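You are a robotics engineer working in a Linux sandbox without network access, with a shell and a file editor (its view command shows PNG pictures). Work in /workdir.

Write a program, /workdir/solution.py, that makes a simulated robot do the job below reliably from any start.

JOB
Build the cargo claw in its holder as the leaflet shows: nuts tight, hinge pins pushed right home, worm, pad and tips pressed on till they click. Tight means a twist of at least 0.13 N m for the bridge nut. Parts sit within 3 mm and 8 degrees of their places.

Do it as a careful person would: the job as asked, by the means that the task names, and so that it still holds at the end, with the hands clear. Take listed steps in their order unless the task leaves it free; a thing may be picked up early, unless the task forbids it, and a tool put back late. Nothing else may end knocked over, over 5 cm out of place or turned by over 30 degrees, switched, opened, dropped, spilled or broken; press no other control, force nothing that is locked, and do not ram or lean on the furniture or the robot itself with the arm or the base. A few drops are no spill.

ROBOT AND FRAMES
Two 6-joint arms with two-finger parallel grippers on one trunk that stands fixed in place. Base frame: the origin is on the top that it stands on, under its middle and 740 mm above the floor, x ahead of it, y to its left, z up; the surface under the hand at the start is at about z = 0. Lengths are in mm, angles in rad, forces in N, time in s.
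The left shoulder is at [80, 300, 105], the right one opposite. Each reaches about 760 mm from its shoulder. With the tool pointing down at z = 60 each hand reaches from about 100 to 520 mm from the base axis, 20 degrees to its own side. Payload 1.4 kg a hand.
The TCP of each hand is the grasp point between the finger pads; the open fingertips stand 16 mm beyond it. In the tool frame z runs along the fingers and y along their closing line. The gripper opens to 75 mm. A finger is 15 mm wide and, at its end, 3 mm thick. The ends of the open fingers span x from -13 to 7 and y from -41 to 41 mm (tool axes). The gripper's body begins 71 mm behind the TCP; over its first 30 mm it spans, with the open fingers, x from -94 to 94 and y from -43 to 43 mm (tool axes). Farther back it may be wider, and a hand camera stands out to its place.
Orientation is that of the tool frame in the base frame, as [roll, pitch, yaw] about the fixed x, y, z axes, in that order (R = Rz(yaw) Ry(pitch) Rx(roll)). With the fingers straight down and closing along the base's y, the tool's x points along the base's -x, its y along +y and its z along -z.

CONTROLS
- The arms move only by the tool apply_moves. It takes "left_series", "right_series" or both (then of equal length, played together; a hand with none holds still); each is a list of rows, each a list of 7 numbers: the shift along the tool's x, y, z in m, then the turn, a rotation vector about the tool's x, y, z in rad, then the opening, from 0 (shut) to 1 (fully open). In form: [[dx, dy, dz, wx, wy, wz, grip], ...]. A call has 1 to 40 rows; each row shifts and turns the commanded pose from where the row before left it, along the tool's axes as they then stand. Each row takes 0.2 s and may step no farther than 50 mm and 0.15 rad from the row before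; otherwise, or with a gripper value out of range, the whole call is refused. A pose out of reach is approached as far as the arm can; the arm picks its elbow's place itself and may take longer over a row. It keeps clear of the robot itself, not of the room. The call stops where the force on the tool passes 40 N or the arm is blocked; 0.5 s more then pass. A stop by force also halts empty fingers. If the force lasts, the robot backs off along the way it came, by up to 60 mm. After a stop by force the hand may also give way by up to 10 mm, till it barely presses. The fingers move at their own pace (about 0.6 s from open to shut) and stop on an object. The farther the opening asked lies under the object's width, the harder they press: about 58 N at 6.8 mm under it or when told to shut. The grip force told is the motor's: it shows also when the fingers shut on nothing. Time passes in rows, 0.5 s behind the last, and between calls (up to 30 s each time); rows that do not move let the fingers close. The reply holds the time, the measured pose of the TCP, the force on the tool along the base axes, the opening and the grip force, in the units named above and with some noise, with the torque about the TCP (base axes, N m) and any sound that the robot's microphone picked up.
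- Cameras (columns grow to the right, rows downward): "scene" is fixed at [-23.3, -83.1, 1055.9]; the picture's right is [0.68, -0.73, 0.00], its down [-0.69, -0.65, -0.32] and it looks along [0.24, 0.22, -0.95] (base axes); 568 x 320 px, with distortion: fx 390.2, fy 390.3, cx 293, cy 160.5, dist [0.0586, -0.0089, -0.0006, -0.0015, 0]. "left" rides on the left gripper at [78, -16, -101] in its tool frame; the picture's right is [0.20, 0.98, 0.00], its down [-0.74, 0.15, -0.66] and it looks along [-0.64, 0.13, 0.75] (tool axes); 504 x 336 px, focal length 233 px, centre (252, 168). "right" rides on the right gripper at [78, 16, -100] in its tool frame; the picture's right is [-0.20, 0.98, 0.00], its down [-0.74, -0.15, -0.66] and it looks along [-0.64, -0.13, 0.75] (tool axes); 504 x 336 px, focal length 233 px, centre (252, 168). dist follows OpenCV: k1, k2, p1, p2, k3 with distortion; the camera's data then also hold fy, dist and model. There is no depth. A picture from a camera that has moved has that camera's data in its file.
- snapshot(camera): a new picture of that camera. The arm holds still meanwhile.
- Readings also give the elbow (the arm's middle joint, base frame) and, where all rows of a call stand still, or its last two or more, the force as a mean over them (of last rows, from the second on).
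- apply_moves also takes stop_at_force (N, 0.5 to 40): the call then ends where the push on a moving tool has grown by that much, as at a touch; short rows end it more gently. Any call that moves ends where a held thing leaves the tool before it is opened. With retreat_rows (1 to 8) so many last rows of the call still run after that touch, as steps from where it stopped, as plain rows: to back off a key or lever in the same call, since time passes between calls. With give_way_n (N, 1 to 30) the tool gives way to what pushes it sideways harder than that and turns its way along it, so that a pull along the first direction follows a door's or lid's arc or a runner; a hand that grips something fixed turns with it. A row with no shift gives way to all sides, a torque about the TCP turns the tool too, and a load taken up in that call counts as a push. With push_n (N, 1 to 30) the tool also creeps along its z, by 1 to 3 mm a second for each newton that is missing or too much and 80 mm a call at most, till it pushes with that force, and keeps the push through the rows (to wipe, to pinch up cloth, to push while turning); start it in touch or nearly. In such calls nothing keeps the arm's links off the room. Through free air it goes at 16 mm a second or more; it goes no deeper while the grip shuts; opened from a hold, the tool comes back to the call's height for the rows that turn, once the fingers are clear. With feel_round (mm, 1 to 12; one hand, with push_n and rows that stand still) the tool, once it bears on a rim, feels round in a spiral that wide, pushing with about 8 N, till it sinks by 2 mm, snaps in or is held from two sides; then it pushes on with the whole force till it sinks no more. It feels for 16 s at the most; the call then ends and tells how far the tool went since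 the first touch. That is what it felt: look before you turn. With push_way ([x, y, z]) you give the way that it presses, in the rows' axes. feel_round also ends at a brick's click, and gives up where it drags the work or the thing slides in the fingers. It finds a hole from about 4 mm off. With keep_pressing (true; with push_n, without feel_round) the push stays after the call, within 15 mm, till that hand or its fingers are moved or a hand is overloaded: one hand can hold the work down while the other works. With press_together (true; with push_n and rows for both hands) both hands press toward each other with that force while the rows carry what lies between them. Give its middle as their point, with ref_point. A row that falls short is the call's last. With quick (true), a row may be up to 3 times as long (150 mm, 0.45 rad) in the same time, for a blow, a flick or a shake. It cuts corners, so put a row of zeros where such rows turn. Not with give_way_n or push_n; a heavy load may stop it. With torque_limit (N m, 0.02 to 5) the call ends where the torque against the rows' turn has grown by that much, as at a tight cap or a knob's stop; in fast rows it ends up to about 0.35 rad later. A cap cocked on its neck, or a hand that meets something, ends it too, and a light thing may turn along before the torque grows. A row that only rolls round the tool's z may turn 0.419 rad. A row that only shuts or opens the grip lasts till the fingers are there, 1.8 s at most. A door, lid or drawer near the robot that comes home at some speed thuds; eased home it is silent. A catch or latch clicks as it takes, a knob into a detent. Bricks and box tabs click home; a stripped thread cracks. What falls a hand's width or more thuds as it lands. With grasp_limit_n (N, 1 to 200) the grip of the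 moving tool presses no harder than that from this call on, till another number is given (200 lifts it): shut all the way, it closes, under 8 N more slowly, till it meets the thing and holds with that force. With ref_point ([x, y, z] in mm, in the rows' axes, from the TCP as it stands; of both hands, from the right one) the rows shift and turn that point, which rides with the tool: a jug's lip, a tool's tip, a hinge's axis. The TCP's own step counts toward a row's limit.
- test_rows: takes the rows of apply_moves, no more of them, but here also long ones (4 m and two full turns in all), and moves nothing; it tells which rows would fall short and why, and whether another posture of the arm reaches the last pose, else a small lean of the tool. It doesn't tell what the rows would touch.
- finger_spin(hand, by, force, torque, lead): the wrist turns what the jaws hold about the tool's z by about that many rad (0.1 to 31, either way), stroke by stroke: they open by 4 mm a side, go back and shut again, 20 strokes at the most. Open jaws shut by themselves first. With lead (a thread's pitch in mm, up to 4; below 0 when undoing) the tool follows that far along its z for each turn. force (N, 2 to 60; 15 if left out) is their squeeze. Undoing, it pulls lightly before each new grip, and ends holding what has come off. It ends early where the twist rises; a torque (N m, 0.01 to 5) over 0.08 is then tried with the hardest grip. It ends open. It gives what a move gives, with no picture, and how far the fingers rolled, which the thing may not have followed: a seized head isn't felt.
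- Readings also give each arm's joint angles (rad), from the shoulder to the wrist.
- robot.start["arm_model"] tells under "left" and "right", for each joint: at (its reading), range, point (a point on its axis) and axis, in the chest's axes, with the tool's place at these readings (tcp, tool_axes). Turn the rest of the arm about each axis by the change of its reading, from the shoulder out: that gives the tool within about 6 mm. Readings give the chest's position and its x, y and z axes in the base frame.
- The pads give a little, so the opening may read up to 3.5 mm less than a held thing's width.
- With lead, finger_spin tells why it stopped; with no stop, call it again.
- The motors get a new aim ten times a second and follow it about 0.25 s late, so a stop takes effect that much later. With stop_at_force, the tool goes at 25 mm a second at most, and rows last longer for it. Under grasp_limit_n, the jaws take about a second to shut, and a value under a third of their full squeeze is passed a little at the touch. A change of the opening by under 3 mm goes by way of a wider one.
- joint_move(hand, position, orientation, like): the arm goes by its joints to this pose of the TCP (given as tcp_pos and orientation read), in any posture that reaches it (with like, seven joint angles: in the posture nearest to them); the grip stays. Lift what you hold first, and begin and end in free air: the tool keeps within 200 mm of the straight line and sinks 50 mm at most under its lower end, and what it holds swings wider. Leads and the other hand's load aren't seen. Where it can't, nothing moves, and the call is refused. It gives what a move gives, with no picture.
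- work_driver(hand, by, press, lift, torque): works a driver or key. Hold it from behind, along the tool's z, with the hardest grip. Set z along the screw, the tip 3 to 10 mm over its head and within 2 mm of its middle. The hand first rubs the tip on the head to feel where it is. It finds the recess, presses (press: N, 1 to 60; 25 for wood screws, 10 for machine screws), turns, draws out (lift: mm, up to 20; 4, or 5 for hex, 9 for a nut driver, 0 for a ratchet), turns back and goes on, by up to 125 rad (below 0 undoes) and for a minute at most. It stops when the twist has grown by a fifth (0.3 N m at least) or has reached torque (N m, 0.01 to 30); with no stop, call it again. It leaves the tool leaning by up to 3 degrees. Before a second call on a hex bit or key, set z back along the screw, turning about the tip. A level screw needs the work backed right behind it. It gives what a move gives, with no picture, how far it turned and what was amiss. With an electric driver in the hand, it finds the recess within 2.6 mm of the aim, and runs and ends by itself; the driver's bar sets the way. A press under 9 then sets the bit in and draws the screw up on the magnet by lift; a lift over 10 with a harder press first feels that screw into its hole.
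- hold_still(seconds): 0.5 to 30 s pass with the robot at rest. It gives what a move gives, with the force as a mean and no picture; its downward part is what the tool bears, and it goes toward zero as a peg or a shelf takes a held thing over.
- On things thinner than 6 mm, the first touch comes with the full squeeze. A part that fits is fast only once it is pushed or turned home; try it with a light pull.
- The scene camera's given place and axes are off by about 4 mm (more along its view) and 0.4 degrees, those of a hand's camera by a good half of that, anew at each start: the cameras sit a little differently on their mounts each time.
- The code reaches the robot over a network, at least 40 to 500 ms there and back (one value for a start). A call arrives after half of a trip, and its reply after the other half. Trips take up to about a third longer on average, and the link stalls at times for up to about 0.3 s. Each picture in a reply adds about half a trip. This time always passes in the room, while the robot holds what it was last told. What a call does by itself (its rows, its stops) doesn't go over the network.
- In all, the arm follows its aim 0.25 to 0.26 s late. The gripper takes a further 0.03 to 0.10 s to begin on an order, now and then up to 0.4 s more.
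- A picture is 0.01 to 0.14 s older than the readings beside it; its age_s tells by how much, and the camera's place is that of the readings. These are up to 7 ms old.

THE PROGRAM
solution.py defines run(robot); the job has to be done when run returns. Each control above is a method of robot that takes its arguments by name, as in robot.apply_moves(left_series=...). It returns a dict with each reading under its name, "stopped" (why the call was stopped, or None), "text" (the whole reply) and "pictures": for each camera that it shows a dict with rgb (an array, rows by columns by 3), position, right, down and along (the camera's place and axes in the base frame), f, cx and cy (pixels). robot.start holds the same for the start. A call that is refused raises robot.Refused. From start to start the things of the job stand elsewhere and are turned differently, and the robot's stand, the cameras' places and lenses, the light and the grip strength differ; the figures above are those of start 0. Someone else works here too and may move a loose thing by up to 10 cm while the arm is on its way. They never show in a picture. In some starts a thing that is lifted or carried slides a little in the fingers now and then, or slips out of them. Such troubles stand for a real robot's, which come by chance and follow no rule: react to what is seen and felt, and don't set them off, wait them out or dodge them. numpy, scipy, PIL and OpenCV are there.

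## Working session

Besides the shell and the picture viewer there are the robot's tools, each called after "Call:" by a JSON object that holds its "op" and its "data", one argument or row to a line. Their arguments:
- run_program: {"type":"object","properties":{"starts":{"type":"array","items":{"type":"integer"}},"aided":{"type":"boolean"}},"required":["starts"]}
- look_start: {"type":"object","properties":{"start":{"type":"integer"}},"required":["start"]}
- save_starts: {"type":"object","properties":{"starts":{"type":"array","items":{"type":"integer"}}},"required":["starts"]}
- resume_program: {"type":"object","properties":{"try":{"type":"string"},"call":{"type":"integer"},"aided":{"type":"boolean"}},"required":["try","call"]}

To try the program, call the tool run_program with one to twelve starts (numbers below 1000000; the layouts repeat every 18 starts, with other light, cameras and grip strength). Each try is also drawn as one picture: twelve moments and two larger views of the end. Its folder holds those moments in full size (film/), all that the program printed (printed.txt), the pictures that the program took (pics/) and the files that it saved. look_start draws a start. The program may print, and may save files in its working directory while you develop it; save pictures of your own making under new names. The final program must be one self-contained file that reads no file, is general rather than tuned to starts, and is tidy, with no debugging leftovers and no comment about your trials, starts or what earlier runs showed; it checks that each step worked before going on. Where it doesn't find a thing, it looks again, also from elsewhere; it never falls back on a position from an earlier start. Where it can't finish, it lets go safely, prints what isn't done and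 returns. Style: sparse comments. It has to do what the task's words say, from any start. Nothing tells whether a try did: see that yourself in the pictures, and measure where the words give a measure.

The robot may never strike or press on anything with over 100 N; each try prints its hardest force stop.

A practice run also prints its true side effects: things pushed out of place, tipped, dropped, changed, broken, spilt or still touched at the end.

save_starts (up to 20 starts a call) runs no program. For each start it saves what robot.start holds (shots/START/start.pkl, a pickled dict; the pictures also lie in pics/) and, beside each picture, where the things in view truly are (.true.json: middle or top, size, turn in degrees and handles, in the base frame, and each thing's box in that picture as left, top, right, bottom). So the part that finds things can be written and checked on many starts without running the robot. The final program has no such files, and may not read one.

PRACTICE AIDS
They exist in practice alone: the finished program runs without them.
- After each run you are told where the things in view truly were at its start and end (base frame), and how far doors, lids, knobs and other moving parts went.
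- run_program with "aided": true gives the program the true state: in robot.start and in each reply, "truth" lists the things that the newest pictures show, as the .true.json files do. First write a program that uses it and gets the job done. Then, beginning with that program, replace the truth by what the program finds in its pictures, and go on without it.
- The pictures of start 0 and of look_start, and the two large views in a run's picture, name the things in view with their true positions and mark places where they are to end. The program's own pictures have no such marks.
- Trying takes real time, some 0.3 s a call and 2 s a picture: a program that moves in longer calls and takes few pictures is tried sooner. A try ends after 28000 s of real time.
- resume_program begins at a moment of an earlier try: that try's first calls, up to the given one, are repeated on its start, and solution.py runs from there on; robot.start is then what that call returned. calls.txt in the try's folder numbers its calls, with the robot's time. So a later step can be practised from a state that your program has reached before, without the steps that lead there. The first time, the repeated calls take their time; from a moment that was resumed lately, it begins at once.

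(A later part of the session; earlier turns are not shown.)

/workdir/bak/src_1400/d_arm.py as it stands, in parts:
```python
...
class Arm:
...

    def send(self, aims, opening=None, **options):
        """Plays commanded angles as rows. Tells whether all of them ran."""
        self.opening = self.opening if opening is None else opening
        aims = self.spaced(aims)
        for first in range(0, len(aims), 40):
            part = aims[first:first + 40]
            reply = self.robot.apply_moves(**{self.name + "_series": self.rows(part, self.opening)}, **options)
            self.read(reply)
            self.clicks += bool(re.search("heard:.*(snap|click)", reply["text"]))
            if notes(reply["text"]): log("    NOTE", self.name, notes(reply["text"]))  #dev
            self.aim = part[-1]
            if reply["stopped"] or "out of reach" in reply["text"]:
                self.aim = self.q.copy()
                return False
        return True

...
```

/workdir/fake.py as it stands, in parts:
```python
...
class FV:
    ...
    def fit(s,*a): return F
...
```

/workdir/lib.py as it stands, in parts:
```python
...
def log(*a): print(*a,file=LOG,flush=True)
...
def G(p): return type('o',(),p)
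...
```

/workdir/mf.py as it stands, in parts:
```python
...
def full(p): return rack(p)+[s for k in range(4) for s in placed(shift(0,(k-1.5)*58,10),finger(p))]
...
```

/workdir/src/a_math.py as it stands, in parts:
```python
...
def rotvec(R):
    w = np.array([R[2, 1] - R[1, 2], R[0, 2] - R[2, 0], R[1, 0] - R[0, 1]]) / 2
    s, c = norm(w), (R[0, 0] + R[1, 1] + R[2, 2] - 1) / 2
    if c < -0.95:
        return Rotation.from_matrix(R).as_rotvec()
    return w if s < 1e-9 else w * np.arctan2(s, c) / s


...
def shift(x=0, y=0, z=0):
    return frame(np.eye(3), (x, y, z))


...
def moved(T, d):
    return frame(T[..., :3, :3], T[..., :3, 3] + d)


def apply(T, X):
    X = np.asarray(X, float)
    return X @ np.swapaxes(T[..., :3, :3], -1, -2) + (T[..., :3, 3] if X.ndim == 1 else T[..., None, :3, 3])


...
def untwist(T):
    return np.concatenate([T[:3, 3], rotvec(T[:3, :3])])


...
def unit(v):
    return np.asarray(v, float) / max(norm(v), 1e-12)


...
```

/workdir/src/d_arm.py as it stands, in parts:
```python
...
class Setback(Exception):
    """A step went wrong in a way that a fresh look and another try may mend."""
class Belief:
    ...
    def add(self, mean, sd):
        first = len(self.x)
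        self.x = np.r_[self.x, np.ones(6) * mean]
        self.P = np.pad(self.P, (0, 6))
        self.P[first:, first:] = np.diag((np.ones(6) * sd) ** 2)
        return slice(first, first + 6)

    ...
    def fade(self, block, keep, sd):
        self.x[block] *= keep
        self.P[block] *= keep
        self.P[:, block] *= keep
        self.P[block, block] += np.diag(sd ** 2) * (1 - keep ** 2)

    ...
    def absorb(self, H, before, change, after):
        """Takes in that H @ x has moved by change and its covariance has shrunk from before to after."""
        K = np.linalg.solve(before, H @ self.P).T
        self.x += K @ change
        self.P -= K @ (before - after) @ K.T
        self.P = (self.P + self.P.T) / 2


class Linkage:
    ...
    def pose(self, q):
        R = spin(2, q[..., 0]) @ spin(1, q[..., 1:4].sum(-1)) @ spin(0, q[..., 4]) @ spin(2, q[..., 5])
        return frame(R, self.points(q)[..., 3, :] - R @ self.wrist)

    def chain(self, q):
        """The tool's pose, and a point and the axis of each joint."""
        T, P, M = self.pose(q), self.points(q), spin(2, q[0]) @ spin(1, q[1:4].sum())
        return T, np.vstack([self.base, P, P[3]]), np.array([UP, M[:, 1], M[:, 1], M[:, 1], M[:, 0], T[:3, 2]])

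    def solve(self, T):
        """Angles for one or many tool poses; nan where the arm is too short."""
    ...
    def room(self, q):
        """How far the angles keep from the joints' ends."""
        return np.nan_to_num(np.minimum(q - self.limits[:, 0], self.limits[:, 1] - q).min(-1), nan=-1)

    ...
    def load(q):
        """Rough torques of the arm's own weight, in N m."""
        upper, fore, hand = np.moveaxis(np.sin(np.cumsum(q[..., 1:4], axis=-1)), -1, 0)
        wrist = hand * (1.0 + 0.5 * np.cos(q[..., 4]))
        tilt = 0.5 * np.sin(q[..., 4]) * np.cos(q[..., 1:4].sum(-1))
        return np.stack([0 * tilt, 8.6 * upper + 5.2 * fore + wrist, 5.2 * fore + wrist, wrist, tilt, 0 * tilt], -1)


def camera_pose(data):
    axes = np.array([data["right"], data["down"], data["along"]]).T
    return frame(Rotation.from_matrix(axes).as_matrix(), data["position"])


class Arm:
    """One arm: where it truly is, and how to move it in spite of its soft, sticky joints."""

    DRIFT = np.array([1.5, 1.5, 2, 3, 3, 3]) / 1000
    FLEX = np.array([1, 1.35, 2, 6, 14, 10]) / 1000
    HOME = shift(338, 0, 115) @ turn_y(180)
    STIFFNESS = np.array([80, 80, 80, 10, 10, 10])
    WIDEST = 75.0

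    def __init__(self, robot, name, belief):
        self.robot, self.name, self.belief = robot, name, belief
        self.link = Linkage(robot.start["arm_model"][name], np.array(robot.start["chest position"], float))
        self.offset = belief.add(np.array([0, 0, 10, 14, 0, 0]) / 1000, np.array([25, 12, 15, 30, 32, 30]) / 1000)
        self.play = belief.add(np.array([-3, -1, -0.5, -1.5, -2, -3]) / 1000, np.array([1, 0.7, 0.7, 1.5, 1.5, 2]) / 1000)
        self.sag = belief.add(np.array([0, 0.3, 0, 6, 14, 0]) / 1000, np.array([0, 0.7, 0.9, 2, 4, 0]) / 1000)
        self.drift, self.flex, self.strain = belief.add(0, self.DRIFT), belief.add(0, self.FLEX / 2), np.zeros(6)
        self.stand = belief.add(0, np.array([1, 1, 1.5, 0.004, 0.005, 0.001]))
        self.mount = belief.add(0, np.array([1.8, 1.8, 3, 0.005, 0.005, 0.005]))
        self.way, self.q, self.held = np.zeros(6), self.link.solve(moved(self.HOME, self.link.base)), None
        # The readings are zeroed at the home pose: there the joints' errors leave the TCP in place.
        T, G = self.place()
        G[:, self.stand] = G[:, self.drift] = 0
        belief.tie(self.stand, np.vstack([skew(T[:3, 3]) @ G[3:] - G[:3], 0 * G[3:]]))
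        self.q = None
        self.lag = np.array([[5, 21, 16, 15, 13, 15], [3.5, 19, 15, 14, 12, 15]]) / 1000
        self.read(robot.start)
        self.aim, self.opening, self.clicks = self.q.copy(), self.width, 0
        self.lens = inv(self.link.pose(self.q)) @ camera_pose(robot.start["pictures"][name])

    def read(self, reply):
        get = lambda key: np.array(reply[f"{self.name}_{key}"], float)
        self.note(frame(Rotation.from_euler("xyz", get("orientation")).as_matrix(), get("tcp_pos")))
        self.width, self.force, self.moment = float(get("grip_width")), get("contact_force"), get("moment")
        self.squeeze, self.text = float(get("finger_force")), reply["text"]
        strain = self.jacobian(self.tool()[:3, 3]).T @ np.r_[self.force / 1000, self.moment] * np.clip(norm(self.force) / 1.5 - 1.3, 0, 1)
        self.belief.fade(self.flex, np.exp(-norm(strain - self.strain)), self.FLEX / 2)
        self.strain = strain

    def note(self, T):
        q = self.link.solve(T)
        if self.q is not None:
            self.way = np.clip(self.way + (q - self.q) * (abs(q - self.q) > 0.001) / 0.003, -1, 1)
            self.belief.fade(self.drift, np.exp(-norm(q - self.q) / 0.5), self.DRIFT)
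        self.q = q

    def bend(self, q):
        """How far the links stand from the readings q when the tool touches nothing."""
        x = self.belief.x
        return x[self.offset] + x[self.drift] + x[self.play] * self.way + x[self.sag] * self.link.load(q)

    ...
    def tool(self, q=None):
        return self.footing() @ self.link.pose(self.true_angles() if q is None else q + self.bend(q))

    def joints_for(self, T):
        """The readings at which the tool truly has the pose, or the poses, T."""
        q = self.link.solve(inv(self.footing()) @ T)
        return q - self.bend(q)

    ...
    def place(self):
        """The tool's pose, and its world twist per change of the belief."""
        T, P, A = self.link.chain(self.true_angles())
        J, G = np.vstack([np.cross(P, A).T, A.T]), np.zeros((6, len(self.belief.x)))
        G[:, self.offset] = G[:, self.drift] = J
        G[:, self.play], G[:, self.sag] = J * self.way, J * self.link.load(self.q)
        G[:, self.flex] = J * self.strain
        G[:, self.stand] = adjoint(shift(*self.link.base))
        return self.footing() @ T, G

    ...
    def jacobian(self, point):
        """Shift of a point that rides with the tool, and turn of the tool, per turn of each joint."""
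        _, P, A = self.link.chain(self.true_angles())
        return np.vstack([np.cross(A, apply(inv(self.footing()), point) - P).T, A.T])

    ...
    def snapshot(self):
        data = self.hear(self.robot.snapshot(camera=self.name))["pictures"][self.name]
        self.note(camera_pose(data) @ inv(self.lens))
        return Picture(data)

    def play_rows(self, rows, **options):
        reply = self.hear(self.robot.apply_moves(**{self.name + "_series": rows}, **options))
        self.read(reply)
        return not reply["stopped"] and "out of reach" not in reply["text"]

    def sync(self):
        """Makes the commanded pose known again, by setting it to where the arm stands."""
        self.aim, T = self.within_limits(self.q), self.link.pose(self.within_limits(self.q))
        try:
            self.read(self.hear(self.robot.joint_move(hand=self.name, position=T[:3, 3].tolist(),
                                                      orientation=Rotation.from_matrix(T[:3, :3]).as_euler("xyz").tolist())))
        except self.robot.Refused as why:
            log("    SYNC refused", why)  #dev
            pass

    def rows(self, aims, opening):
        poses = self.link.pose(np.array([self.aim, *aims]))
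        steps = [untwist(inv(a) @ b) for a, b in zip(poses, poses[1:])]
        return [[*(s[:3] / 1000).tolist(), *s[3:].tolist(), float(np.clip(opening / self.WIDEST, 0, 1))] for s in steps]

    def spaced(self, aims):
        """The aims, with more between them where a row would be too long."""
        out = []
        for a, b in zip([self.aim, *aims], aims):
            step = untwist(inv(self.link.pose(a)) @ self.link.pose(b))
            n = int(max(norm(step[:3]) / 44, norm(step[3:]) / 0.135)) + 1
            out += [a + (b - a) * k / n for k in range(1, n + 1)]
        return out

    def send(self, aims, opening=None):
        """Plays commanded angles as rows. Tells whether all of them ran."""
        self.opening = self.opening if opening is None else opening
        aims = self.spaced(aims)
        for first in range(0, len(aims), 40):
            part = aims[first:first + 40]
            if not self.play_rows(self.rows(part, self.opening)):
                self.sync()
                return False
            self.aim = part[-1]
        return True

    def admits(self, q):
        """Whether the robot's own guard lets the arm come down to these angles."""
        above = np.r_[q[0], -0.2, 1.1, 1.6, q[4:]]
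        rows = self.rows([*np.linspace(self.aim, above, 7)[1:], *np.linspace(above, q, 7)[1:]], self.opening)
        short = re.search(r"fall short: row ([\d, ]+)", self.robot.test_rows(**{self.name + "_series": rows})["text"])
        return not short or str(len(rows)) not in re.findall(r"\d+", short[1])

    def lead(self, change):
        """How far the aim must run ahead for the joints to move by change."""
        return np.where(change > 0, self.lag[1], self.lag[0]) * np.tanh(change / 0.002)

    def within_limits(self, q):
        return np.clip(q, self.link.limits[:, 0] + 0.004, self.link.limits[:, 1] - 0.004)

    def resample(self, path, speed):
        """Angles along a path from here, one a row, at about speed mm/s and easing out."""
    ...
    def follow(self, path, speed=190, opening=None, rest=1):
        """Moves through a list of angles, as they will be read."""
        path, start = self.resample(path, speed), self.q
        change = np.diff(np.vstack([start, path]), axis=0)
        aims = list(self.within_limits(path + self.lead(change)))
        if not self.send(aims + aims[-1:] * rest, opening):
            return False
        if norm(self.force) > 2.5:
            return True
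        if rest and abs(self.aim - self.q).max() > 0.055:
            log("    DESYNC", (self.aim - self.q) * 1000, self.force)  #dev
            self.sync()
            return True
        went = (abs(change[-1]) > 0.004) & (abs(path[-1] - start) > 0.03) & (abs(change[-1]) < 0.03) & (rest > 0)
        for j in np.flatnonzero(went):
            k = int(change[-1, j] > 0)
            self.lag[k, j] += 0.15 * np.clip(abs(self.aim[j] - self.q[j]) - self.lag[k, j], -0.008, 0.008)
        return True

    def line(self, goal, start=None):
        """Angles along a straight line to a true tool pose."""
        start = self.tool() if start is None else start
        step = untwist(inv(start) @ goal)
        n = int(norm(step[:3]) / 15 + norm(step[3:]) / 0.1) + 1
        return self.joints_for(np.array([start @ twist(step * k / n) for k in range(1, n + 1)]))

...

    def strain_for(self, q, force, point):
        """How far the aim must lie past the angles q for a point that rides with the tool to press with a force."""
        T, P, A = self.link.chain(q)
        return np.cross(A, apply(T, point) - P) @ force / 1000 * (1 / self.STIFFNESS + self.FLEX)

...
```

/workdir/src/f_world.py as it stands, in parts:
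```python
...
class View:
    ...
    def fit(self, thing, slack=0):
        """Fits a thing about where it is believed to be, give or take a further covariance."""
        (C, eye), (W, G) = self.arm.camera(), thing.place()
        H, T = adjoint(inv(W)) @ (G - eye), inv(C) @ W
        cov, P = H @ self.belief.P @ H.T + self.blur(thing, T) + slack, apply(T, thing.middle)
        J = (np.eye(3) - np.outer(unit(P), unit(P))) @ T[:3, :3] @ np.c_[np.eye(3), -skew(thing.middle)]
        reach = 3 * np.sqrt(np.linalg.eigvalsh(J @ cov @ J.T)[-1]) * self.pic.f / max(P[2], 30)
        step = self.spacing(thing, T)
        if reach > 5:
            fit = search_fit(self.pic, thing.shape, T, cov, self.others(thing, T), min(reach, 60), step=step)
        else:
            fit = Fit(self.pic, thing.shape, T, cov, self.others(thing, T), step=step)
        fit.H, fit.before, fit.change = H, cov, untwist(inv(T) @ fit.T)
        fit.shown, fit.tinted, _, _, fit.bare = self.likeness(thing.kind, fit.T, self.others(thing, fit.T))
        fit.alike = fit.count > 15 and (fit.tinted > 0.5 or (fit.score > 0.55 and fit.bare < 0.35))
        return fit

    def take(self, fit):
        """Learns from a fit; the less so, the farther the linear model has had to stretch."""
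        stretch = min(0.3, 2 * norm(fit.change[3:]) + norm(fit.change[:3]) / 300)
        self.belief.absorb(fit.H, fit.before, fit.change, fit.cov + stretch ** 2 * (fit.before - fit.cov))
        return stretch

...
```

```bash
cd /workdir && W=150 ./lg 015_start13 "^MOVE 202" 34 "nudge"; echo; W=150 ./lg 015_start5 "^MOVE 507" 12 "nudge"; W=150 ./lg 015_start5 "^MOVE 1775" 12 "nudge"; grep -h "NOTE" runs/015_start*/log.txt | sed -E 's/[0-9.-]+/N/g' | cut -c1-170 | sort | uniq -c | sort -rn | head -20
```

```text
MOVE 202 worm left 3.0 423. -110. 16. -> 324. 32. 51. lean 30 0 0. 13. 0. 0. 35.9 
 closed -0.5 0.3 1.1 -0.7 -0.8 -0.0 21.8 57.2 -0.6 1.7 0.6 
 carry 2.0 -0.8 0.1 1.3 1.2 -0.3 -0.7 5. 5. 5. 5. 5. 5. 5. 5. 5. 10. 0. 0. 37.1 
 slid -3.8 0.6 10.5 8.6 7.6 0.0 0.5 0.5 0.5 
 aligned 0 13.0 -2.3 -0.0 0.1 blind -2.3 -3.7 2.8 4.5 
 went 15.1 -1.4 -2.1 0.1 -2.6 0.9 9. 
 shove 3.5 14.8 -2.5 -2.1 0.1 -1.4 1.7 7.6 0
 NOTE left the left tool went since the first touch: 0.1 0.3 -0.1 
 felt 12.8 -3.1 -1.5 0.2 -2. 1.5 4. 0
 slid -5.0 -0.5 9.0 -8.2 -3.3 0.0 0.3 0.4 0.4 
 in? 21.0 -6.5 -1.1 0.3 
 rim 17.3 3.2 -1.2 -0.1 blind 3.0
 aligned 1 19.0 3.0 -1.9 -0.1 blind 2.9 -2.1 2.1 5.6 
 went 19.6 3.9 -2.0 -0.1 -5.6 1.8 11.2 
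 shove 3.5 19.9 3.7 -3.1 -0.1 -0.9 -0.3 7.5 0
 rim 15.0 4.2 -1.5 -0.1 blind 4.1
 slid -7.4 0.4 15.3 -4.3 -6.7 0.0 0.3 0.4 0.5 
 slid 2.3 -0.9 12.4 0.0 6.3 0. 0.4 0.5 0.5 
 slid -9.4 0.9 -2.8 -2.0 -16.8 0.0 0.4 0.5 
 NOTE left heard: snap 
 slid -1.5 0.1 3.0 0.9 4.5 0. 0.4 0.5 
 aligned 2 39.5 -3.9 -4.6 0.2 blind -4.3 -6.4 4.7 16.1 
 went 39.4 -6.1 -5.8 0.2 -7.8 2.1 21.1 
 released worm True -0.0 -0.3 0.1 0.2 0.3 0 { centre : 326.0 32.0 68.0 yaw : 119.0 foot_top_z : 52.0 84.0 } 
CHECKPOINT 268 358.9 cpu 28
MOVE 359 bush left 4.0 230. -82. 5. -> 320. 32. 76. lean 10 0. 0 9.5 0. 0. 16.4 
 closed 0.1 -0.1 1.1 0.4 0.5 -0.1 14.4 56.8 -1. 0.4 -0.1 
 carry 2.5 -0.7 0.4 1.0 1.6 -0.0 -0.9 5. 10. 10. 10. 10. 20. 20. 20. 20. 0. 0. 16.5 
 aligned 0 14.4 -0.2 -0.1 0.0 blind -0.2 0.9 -1.4 1. 
 went 6.5 0.5 -0.6 -0.0 1.3 -0.8 0.1 
 drive 0.9 0.2 -0.2 -0.0 0.3 -0.6 0.7 
 shove 3 0.9 0.7 -0.6 -0.0 0.3 -1.2 3.6 1
 home 0.1 0.5 0.1 -0.0 
 released bush True 0.0 0.0 -0.2 -0.9 -0.0 0 { centre : 326.0 32.0 79.0 yaw : 129.0 foot_top_z : 74.0 84.0 } 

MOVE 507 worm right 3.0 264. -362. 16. -> 327. -16. 53. lean 15 0. 0. 13. 0. 0. 35.1 
 closed -0.2 -0.3 0.1 0.4 -0.4 -0.1 21.6 51.5 0.8 -0.3 0.1 
 carry 1.3 0.8 0.3 1.2 1.3 0.2 0.8 5. 5. 5. 10. 10. 10. 10. 10. 10. 10. 0. 0. 35.2 
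 aligned 0 9.8 -0.3 -0.2 0 blind -0.3 1.4 0.2 -0.2 
 went 6.5 -1.0 0.1 -0.0 -0.4 0.8 4.2 
 shove 3.5 5.6 -1.6 -0.5 -0.0 -0.9 -0.2 4.4 0
 NOTE right the right tool went since the first touch: -0.6 -0.2 -5.2 heard: snap stopped in row 5 right hand : it sank and bears again or is held fro
 felt 0.4 -1.8 -1.3 -0.0 0.1 0.1 2.2 1
 in? 0.4 -1.0 -1.1 -0.0 
 released worm True 0.5 -0.6 0.9 -0.7 0.3 0 { centre : 325.0 -18.0 68.0 yaw : 57.0 foot_top_z : 52.0 84.0 } 
CHECKPOINT 463 574.2 cpu 36
MOVE 574 bush right 3.7 242. -288. 5. -> 327. -16. 75. lean 10 0. 0. 9.5 0. 0. 16.4 
MOVE 1775 pad right 3.6 330. -451. 8. -> 327. -16. 89. lean 20 0 0. 10. 0. 0. 22.4 
 closed 0.1 -0.7 0.1 0.1 -0.5 0.1 20.7 51.8 -0.6 0.2 3.1 
 carry 2.0 0.8 0.2 1.2 1.2 0.1 0.3 5. 5. 10. 10. 20. 20. 20. 20. 20. 20. 0. 0. 22.5 
 aligned 0 8.6 -0.0 -0.2 0 blind -0.1 -0.4 -0.4 -1. 
 went 5.1 -0.4 -0.6 0 -0.6 0.1 2.2 
 shove 3.5 5.3 -0.4 -0.1 0 -0.6 -0.1 4.2 1
 NOTE right the right tool went since the first touch: 2.0 1.2 -5.8 heard: snap stopped in row 5 right hand : it sank and bears again or is held from 
 felt -0.7 1.4 0.7 0.0 -0.2 1.1 0.9 2
 in? -0.9 0.7 0.1 0. 
 released pad True -0.0 -0.0 0.0 0.6 1. 0. { centre : 325.0 -17.0 97.0 yaw : 150.0 foot_top_z : 89.0 105.0 } 
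CHECKPOINT 1024 1837.8 cpu 74
 costs 40.0 40.0 40.0 3.0 40.0 40.0 40.0 3.0 40.0 40.0 40.0 2.9 40.0 40.0 40.0 2.9 
     37     NOTE left ['stopped in row N (left hand): the held thing left the tool; the commanded pose is now the measured one']
     17     NOTE left ['the left tool went since the first touch: [N, N, N]']
      3     NOTE right ['the right tool went since the first touch: [N, N, N]', 'heard: snap', 'stopped in row N (right hand): it sank and bears again, or is held from two sides;
      3     NOTE right ['stopped in row N (right hand): the held thing left the tool; the commanded pose is now the measured one']
      3     NOTE left ["left hand out of reach, approached as far as the arm can: row N (row N: the arm would meet the robot's body; short by N mm and N rad)"]
      2     NOTE right ['the right tool went since the first touch: [N, N, N]', 'stopped in row N (right hand): it sank and bears again, or is held from two sides; the commanded 
      2     NOTE left ['heard: snap']
      1     NOTE right ['the right wrist leant on something, up to N N']
      1     NOTE right ['the right wrist leant on something, up to N N', 'stopped in row N (right hand): the force on the tool passed its limit at N N (the readings are from afte
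      1     NOTE right ['the right tool went since the first touch: [N, N, N]']
      1     NOTE right ['heard: snap']
      1     NOTE right ["right hand out of reach, approached as far as the arm can: row N (row N: the arm would meet the robot's body; short by N mm and N rad)"]
      1     NOTE left ['the left tool went since the first touch: [N, N, N]', 'heard: snap', 'stopped in row N (left hand): it sank and bears again, or is held from two sides; th
```

```bash
cd /workdir && sed -n '/TIGHTEN 1529/,$p' runs/015_start0/log.txt | grep -E "stroke|NOTE" | sed -n '9,20p' | cut -c1-190; sed -n '/TIGHTEN 2859/,$p' runs/015_start0/log.txt | grep -E "stroke|NOTE" | sed -n '9,13p' | cut -c1-190; grep -n "left the tool" runs/015_start0/calls.txt | head -3; sed -n 1230,1240p runs/015_start0/calls.txt | cut -c1-200; /usr/bin/time -v python fake.py 13 2>&1 | grep -E "Maximum res|clock|MOVE" | cut -c1-130
```

```text
  stroke 1759 2.99 [-0.01 -0.05  0.05] [ 0.9 -0.8  1.8] 16.0 14.7 [{'centre': [299.0, 134.0, 96.0], 'yaw': -113.0, 'foot_top_z': [89.0, 103.0]}]
  stroke 1784 2.44 [-0.01 -0.01  0.07] [ 1.7 -0.8  1.3] 16.2 14.7 [{'centre': [299.0, 134.0, 96.0], 'yaw': 25.0, 'foot_top_z': [89.0, 103.0]}]
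  stroke 1809 2.08 [ 0.02 -0.02  0.12] [ 0.  -0.8  0.3] 16.2 14.7 [{'centre': [299.0, 134.0, 95.0], 'yaw': -153.0, 'foot_top_z': [88.0, 102.0]}]
  stroke 1835 1.99 [ 0.   -0.02  0.1 ] [ 1.1 -0.8  0.6] 16.0 15.8 [{'centre': [299.0, 134.0, 95.0], 'yaw': -156.0, 'foot_top_z': [88.0, 102.0]}]
  stroke 1860 1.85 [ 0.01 -0.04  0.12] [ 0.7 -1.5  1.5] 16.0 15.0 [{'centre': [299.0, 134.0, 95.0], 'yaw': -158.0, 'foot_top_z': [88.0, 102.0]}]
    NOTE left ['stopped in row 39 (left hand): the held thing left the tool; the commanded pose is now the measured one']
  stroke 1886 1.97 [ 0.   -0.03  0.06] [-0.6 -0.8 -0.4] 0.0 44.8 [{'centre': [299.0, 134.0, 95.0], 'yaw': -160.0, 'foot_top_z': [88.0, 102.0]}]
  stroke 1911 1.52 [0.   0.   0.07] [ 0.4 -0.3  1.1] 16.0 14.3 [{'centre': [299.0, 134.0, 95.0], 'yaw': -162.0, 'foot_top_z': [88.0, 102.0]}]
  stroke 1935 1.51 [-0.02 -0.02  0.12] [-0.3 -1.9  2.1] 16.0 14.9 [{'centre': [299.0, 134.0, 95.0], 'yaw': -163.0, 'foot_top_z': [88.0, 102.0]}]
  stroke 1959 1.48 [-0.03 -0.03  0.07] [ 0.5 -1.4  1. ] 16.0 15.0 [{'centre': [299.0, 134.0, 95.0], 'yaw': -165.0, 'foot_top_z': [88.0, 102.0]}]
    NOTE left ['stopped in row 34 (left hand): the held thing left the tool; the commanded pose is now the measured one']
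  stroke 1983 1.39 [ 0.   -0.01  0.03] [-0.4  0.2 -0.3] 0.0 44.4 [{'centre': [299.0, 134.0, 95.0], 'yaw': -166.0, 'foot_top_z': [88.0, 102.0]}]
    NOTE left ['stopped in row 26 (left hand): the held thing left the tool; the commanded pose is now the measured one']
  stroke 2981 0.83 [ 0.   -0.05  0.01] [-0.5 -0.2  0.5] 0.0 44.3 [{'centre': [299.0, 134.0, 95.0], 'yaw': 102.0, 'foot_top_z': [88.0, 102.0]}]
    NOTE left ['stopped in row 26 (left hand): the held thing left the tool; the commanded pose is now the measured one']
  stroke 3006 0.63 [-0.01 -0.01  0.04] [0.5 0.1 0.5] 0.0 45.1 [{'centre': [299.0, 134.0, 95.0], 'yaw': 101.0, 'foot_top_z': [88.0, 102.0]}]
    NOTE left ['stopped in row 27 (left hand): the held thing left the tool; the commanded pose is now the measured one']
1230 1898.1 s apply_moves
1231 1898.5 s snapshot
1232 1900.1 s apply_moves
1233 1902.5 s apply_moves
1234 1911.1 s apply_moves
1235 1912.4 s apply_moves
1236 1913.8 s apply_moves
1237 1922.6 s apply_moves
1238 1923.0 s snapshot
1239 1924.6 s apply_moves
1240 1926.7 s apply_moves
```

```bash
cd /workdir && python - <<'E'
import re
p='src/d_arm.py'; s=open(p).read()
def rep(a,b,n=1):
    global s
    assert s.count(a)>=1,a
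    s=s.replace(a,b) if n==0 else s.replace(a,b,n)
rep('''class Arm:
    """One arm''','''def leeway(way, across, along, tilt, roll):
    """Weights that make one unit of each of these errors of a pose, given in mm and degrees."""
    weight, A = np.zeros((6, 6)), np.outer(way, way)
    weight[:3, :3], weight[3:, 3:] = (np.eye(3) - A) / across + A / along, np.degrees((np.eye(3) - A) / tilt + A / roll)
    return weight


class Arm:
    """One arm''')
rep('''    HOME = shift(338''','''    FRICTION = np.array([[5.5, 4.5, 18, 13, 11, 10], [4.7, 8.5, 10, 13, 10, 9]]) / 1000
    FRICTION_PER_LOAD = np.array([[0, 2.3, 0, 0, 0, 0], [0, 1.2, 0, 0, 0, 0]]) / 1000
    SCATTER = np.array([1.5, 2.4, 2.6, 1.9, 1.6, 2]) / 1000
    JITTER = 0.0007
    HOME = shift(338''')
rep('''        self.stand = belief.add(0, np.array([1, 1, 1.5''','''        self.jitter = belief.add(0, self.JITTER)
        self.stand = belief.add(0, np.array([1, 1, 1.5''')
rep("G[:, self.stand] = G[:, self.drift] = 0","G[:, self.stand] = G[:, self.drift] = G[:, self.jitter] = 0")
rep('''        self.q = None
        self.lag = np.array([[5, 21, 16, 15, 13, 15], [3.5, 19, 15, 14, 12, 15]]) / 1000
''','''        self.q, self.trim = None, np.zeros((2, 6))
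''')
rep("np.clip(norm(self.force) / 1.5 - 1.3, 0, 1)","np.clip(norm(self.force) / 1.5 - 1.6, 0, 1)")
rep('''            self.way = np.clip(self.way + (q - self.q) * (abs(q - self.q) > 0.001) / 0.003, -1, 1)
            self.belief.fade(self.drift, np.exp(-norm(q - self.q) / 0.5), self.DRIFT)
''','''            self.way = np.clip(self.way + (q - self.q) * (abs(q - self.q) > 0.002) / 0.004, -1, 1)
            self.belief.fade(self.drift, np.exp(-norm(q - self.q) / 0.5), self.DRIFT)
            self.belief.fade(self.jitter, np.exp(-norm(q - self.q) / 0.001), np.full(6, self.JITTER))
''')
rep("return x[self.offset] + x[self.drift] + x[self.play]","return x[self.offset] + x[self.drift] + x[self.jitter] + x[self.play]")
rep("G[:, self.offset] = G[:, self.drift] = J","G[:, self.offset] = G[:, self.drift] = G[:, self.jitter] = J")
rep('''        self.note(camera_pose(data) @ inv(self.lens))
''','''        T = camera_pose(data) @ inv(self.lens)
        since = untwist(inv(self.link.pose(self.q)) @ T)
        if norm(since[:3]) > 1.3 or norm(since[3:]) > 0.005:
            log("    crept", since * [1, 1, 1, 1000, 1000, 1000])  #dev
            self.note(T)
''')
rep('''        except self.robot.Refused as why:
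            log("    SYNC refused", why)  #dev
            pass''','''        except self.robot.Refused:
            log("    SYNC refused")  #dev
            pass''')
rep("norm(step[3:]) / 0.135)) + 1","norm(step[3:]) / 0.147)) + 1")
rep("def send(self, aims, opening=None):","def send(self, aims, opening=None, **options):")
rep("if not self.play_rows(self.rows(part, self.opening)):","if not self.play_rows(self.rows(part, self.opening), **options):")
rep('''    def admits(self, q):
        """Whether the robot's own guard lets the arm come down to these angles."""
''','''    def admits(self, T):
        """Whether the robot's own guard lets the tool come down to T, with some room for the aim's lead."""
        q = self.within_limits(self.joints_for(moved(T, 13 * unit((self.link.base - T[:3, 3]) * [1, 1, 0]))))
''')
a=s.index("    def lead(self"); b=s.index("    def within_limits")
s=s[:a]+'''    def lead(self, change, q):
        """How far the aim must run ahead, against friction, for the joints to move by change at the angles q."""
        back, forth = (self.FRICTION[k] + self.trim[k] + self.FRICTION_PER_LOAD[k] * self.link.load(q) for k in (0, 1))
        return np.where(change > 0, forth, back) * np.tanh(change / 0.002)

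'''+s[b:]
a=s.index("        path, start = self.resample"); b=s.index("    def line(self")
s=s[:a]+'''        path = self.resample(path, speed)
        aims = list(self.within_limits(path + self.lead(np.diff(np.vstack([self.q, path]), axis=0), path)))
        if not self.send(aims + aims[-1:] * rest, opening):
            return False
        if rest and norm(self.force) < 2.5 and abs(self.aim - self.q).max() > 0.055:
            log("    DESYNC", (self.aim - self.q) * 1000, self.force)  #dev
            self.sync()
        return True

'''+s[b:]
a=s.index("    def strain_for")
s=s[:a]+'''    def strain_for(self, q, force, point, torque=0):
        """How far the aim must lie past the angles q for a point that rides with the tool to bear on something."""
        T, P, A = self.link.chain(q)
        return (np.cross(A, apply(T, point) - P) @ force / 1000 + A @ UP * torque) * (1 / self.STIFFNESS + self.FLEX)

    def push(self, force, point, rows=3):
        """Presses with a force at a point that rides with the tool and bears on something."""
        q = self.joints_for(self.tool())
        change = self.strain_for(q, force, point)
        aim = self.within_limits(q + change + self.lead(change / 10, q))
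        return self.send([self.aim + (aim - self.aim) * k / rows for k in range(1, rows + 1)] + [aim])

    def sweep(self, poses, force, point, **options):
        """Goes through true tool poses, one a row, while pressing with a force."""
        Q = self.joints_for(poses)
        aims = Q + self.lead(np.diff(np.vstack([self.q, Q]), axis=0), Q) + [self.strain_for(q, force, point) for q in Q]
        return self.send([*self.within_limits(aims), self.within_limits(aims[-1])], **options)

    def relax(self):
        """Takes the load off the tool."""
        q = self.joints_for(self.tool())
        aim = self.within_limits(q + 0.5 * self.lead(q - self.q, q))
        return self.send([(self.aim + aim) / 2, aim])

    def error(self, goal, point):
        """The shift of a point that rides with the tool, and the turn, that lead to a tool pose."""
        T = self.tool()
        return np.r_[apply(goal, point) - apply(T, point), rotvec(goal[:3, :3] @ T[:3, :3].T)]

    def choose(self, goal, point, weight):
        """The turns toward a tool pose of those joints that will get there most exactly."""
        error, J = weight @ self.error(goal, point), weight @ self.jacobian(apply(self.tool(), point))
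        scatter, best = (J * J).sum(0) * self.SCATTER ** 2, (np.inf, None)
        for chosen in itertools.product((0, 1), repeat=6):
            part = J * chosen
            change = np.linalg.solve(part.T @ part + 25 * np.eye(6), part.T @ error)
            cost = norm(error - J @ change) ** 2 + 0.8 * scatter @ chosen
            if any(chosen) and cost < best[0] and self.link.room(self.q + change) > 0.005:
                best = cost, change
        if best[1] is None:
            raise Setback("the arm cannot get there")
        return best[1]

    def creep(self, change, preload=0):
        """Turns some joints slowly. The others are held, against as much of a preload as their friction bears."""
        start = self.joints_for(self.tool())
        held = np.clip(preload, 0.6 * self.lead(-np.ones(6), start), 0.6 * self.lead(np.ones(6), start))
        lead, n = np.where(change == 0, held, self.lead(np.sign(change), start)), 2 + int(abs(change).max() / 0.02)
        aims = [start + 0.7 * lead] + [start + lead + change * min(k / n, 1) for k in range(1, n + 2)]
        if not self.send(list(self.within_limits(np.array(aims)))):
            raise Setback("the arm cannot get there")
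        return self.q - start

    def nudge(self, goal, point, weight):
        """One correction toward a tool pose; what it falls short by tells of the joints' friction."""
        change, free = self.choose(goal, point, weight), norm(self.force) < 3
        went = self.creep(change)
        if free and norm(self.force) < 3:
            self.trim[(change > 0) * 1, range(6)] += 0.4 * np.clip((change - went) * np.sign(change), -0.005, 0.005)
            self.trim = np.clip(0.98 * self.trim, -0.003, 0.006)
        log("      nudge", (change * 1000).round(1), (went * 1000).round(1))  #dev

    def settle(self, goal, point, weight, tries=3):
        for _ in range(tries):
            if norm(weight @ self.error(goal, point)) > 1:
                self.nudge(goal, point, weight)

    def advance(self, way, point, mm):
        """Moves a point that rides with the tool a short way, by few joints. Returns how far it went."""
        T = self.tool()
        change = self.choose(moved(T, 3 * way), point, leeway(way, 0.5, 0.5, 1.5, 1.5))
        change *= mm / max(way @ self.jacobian(apply(T, point))[:3] @ change, 1.5)
        went = self.creep(change, self.strain_for(self.q, 3 * way, point))
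        log("      advance", (change * 1000).round(1), (went * 1000).round(1))  #dev
        return way @ (apply(self.tool(), point) - apply(T, point))
'''
open(p,'w').write(s)

p='src/f_world.py'; s=open(p).read()
rep('''        fit.H, fit.before, fit.change = H, cov, untwist(inv(T) @ fit.T)
''','''        fit.H, fit.change = H, untwist(inv(T) @ fit.T)
        # A small part's size in the picture tells too little of its distance to be learnt from.
        ray = np.r_[unit(P) @ T[:3, :3], 0, 0, 0]
        fit.before = cov + np.outer(ray, ray) * (norm(P) / 12) ** 2 * (thing.kind in PARTS)
''')
rep('''        self.belief.absorb(fit.H, fit.before, fit.change, fit.cov + stretch ** 2 * (fit.before - fit.cov))
''','''        after = inv(inv(fit.before) + fit.info)
        self.belief.absorb(fit.H, fit.before, after @ np.linalg.solve(fit.cov, fit.change), after + stretch ** 2 * (fit.before - after))
''')
open(p,'w').write(s)
E
grep -n "fit.before\|\.lag\|settle(\|\.feel\|admits" src/*.py lib.py fake.py
```

```text
src/d_arm.py:278:    def admits(self, T):
src/d_arm.py:395:    def settle(self, goal, point, weight, tries=3):
src/f_world.py:95:        fit.before = cov + np.outer(ray, ray) * (norm(P) / 12) ** 2 * (thing.kind in PARTS)
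src/f_world.py:103:        after = inv(inv(fit.before) + fit.info)
src/f_world.py:104:        self.belief.absorb(fit.H, fit.before, after @ np.linalg.solve(fit.cov, fit.change), after + stretch ** 2 * (fit.before - after))
src/i_plan.py:98:        if move.arm.admits(move.arm.joints_for(T)):
src/j_hand.py:83:        arm.settle(moved(goal(), move.out), PINCH, 1.8, 4, unit(move.out), 3, 3)
src/j_hand.py:93:            if arm.settle(goal(), PINCH, 1.0, 1.0, deg=2.0, tries=3) and before is arm.q:
src/j_hand.py:156:        arm.settle(self.target(part, seat, stance.turn, backs[k]), apply(part.local(), seat.nose), 1.5, 4, seat.way(), 3, 3)
src/j_hand.py:167:            if arm.settle(goal, apply(part.local(), seat.nose), 0.5, 1.5, seat.way(), 1.5, 4) and before is arm.q:
src/j_hand.py:211:                arm.feel(seat.way(), 4, 9)
src/k_job.py:110:            arm.settle(nut.pose() @ move.hold, PINCH, 1.2, 1.5, deg=2.5, tries=2)
fake.py:23:Arm.send=fake_send; Arm.shut=lambda a,n=0:a.wait(2,0); Arm.feel=lambda a,*k:a.wait(4); Arm.sync=lambda a:None; Job.tighten=lambda b,n:print('sweep',(lambda m,t:(m.arm.name,round(m.cost,1),6*len(t),round(angle(m.hold[:3,2],-UP))))(*b.widest_sweep(n))) or n.put(n.parent,moved(n.local(),-4.7*UP),spread(1,1)) or True; Arm.push=lambda a,f,p:a.wait(4); Arm.lead=lambda a,c:0*c
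```

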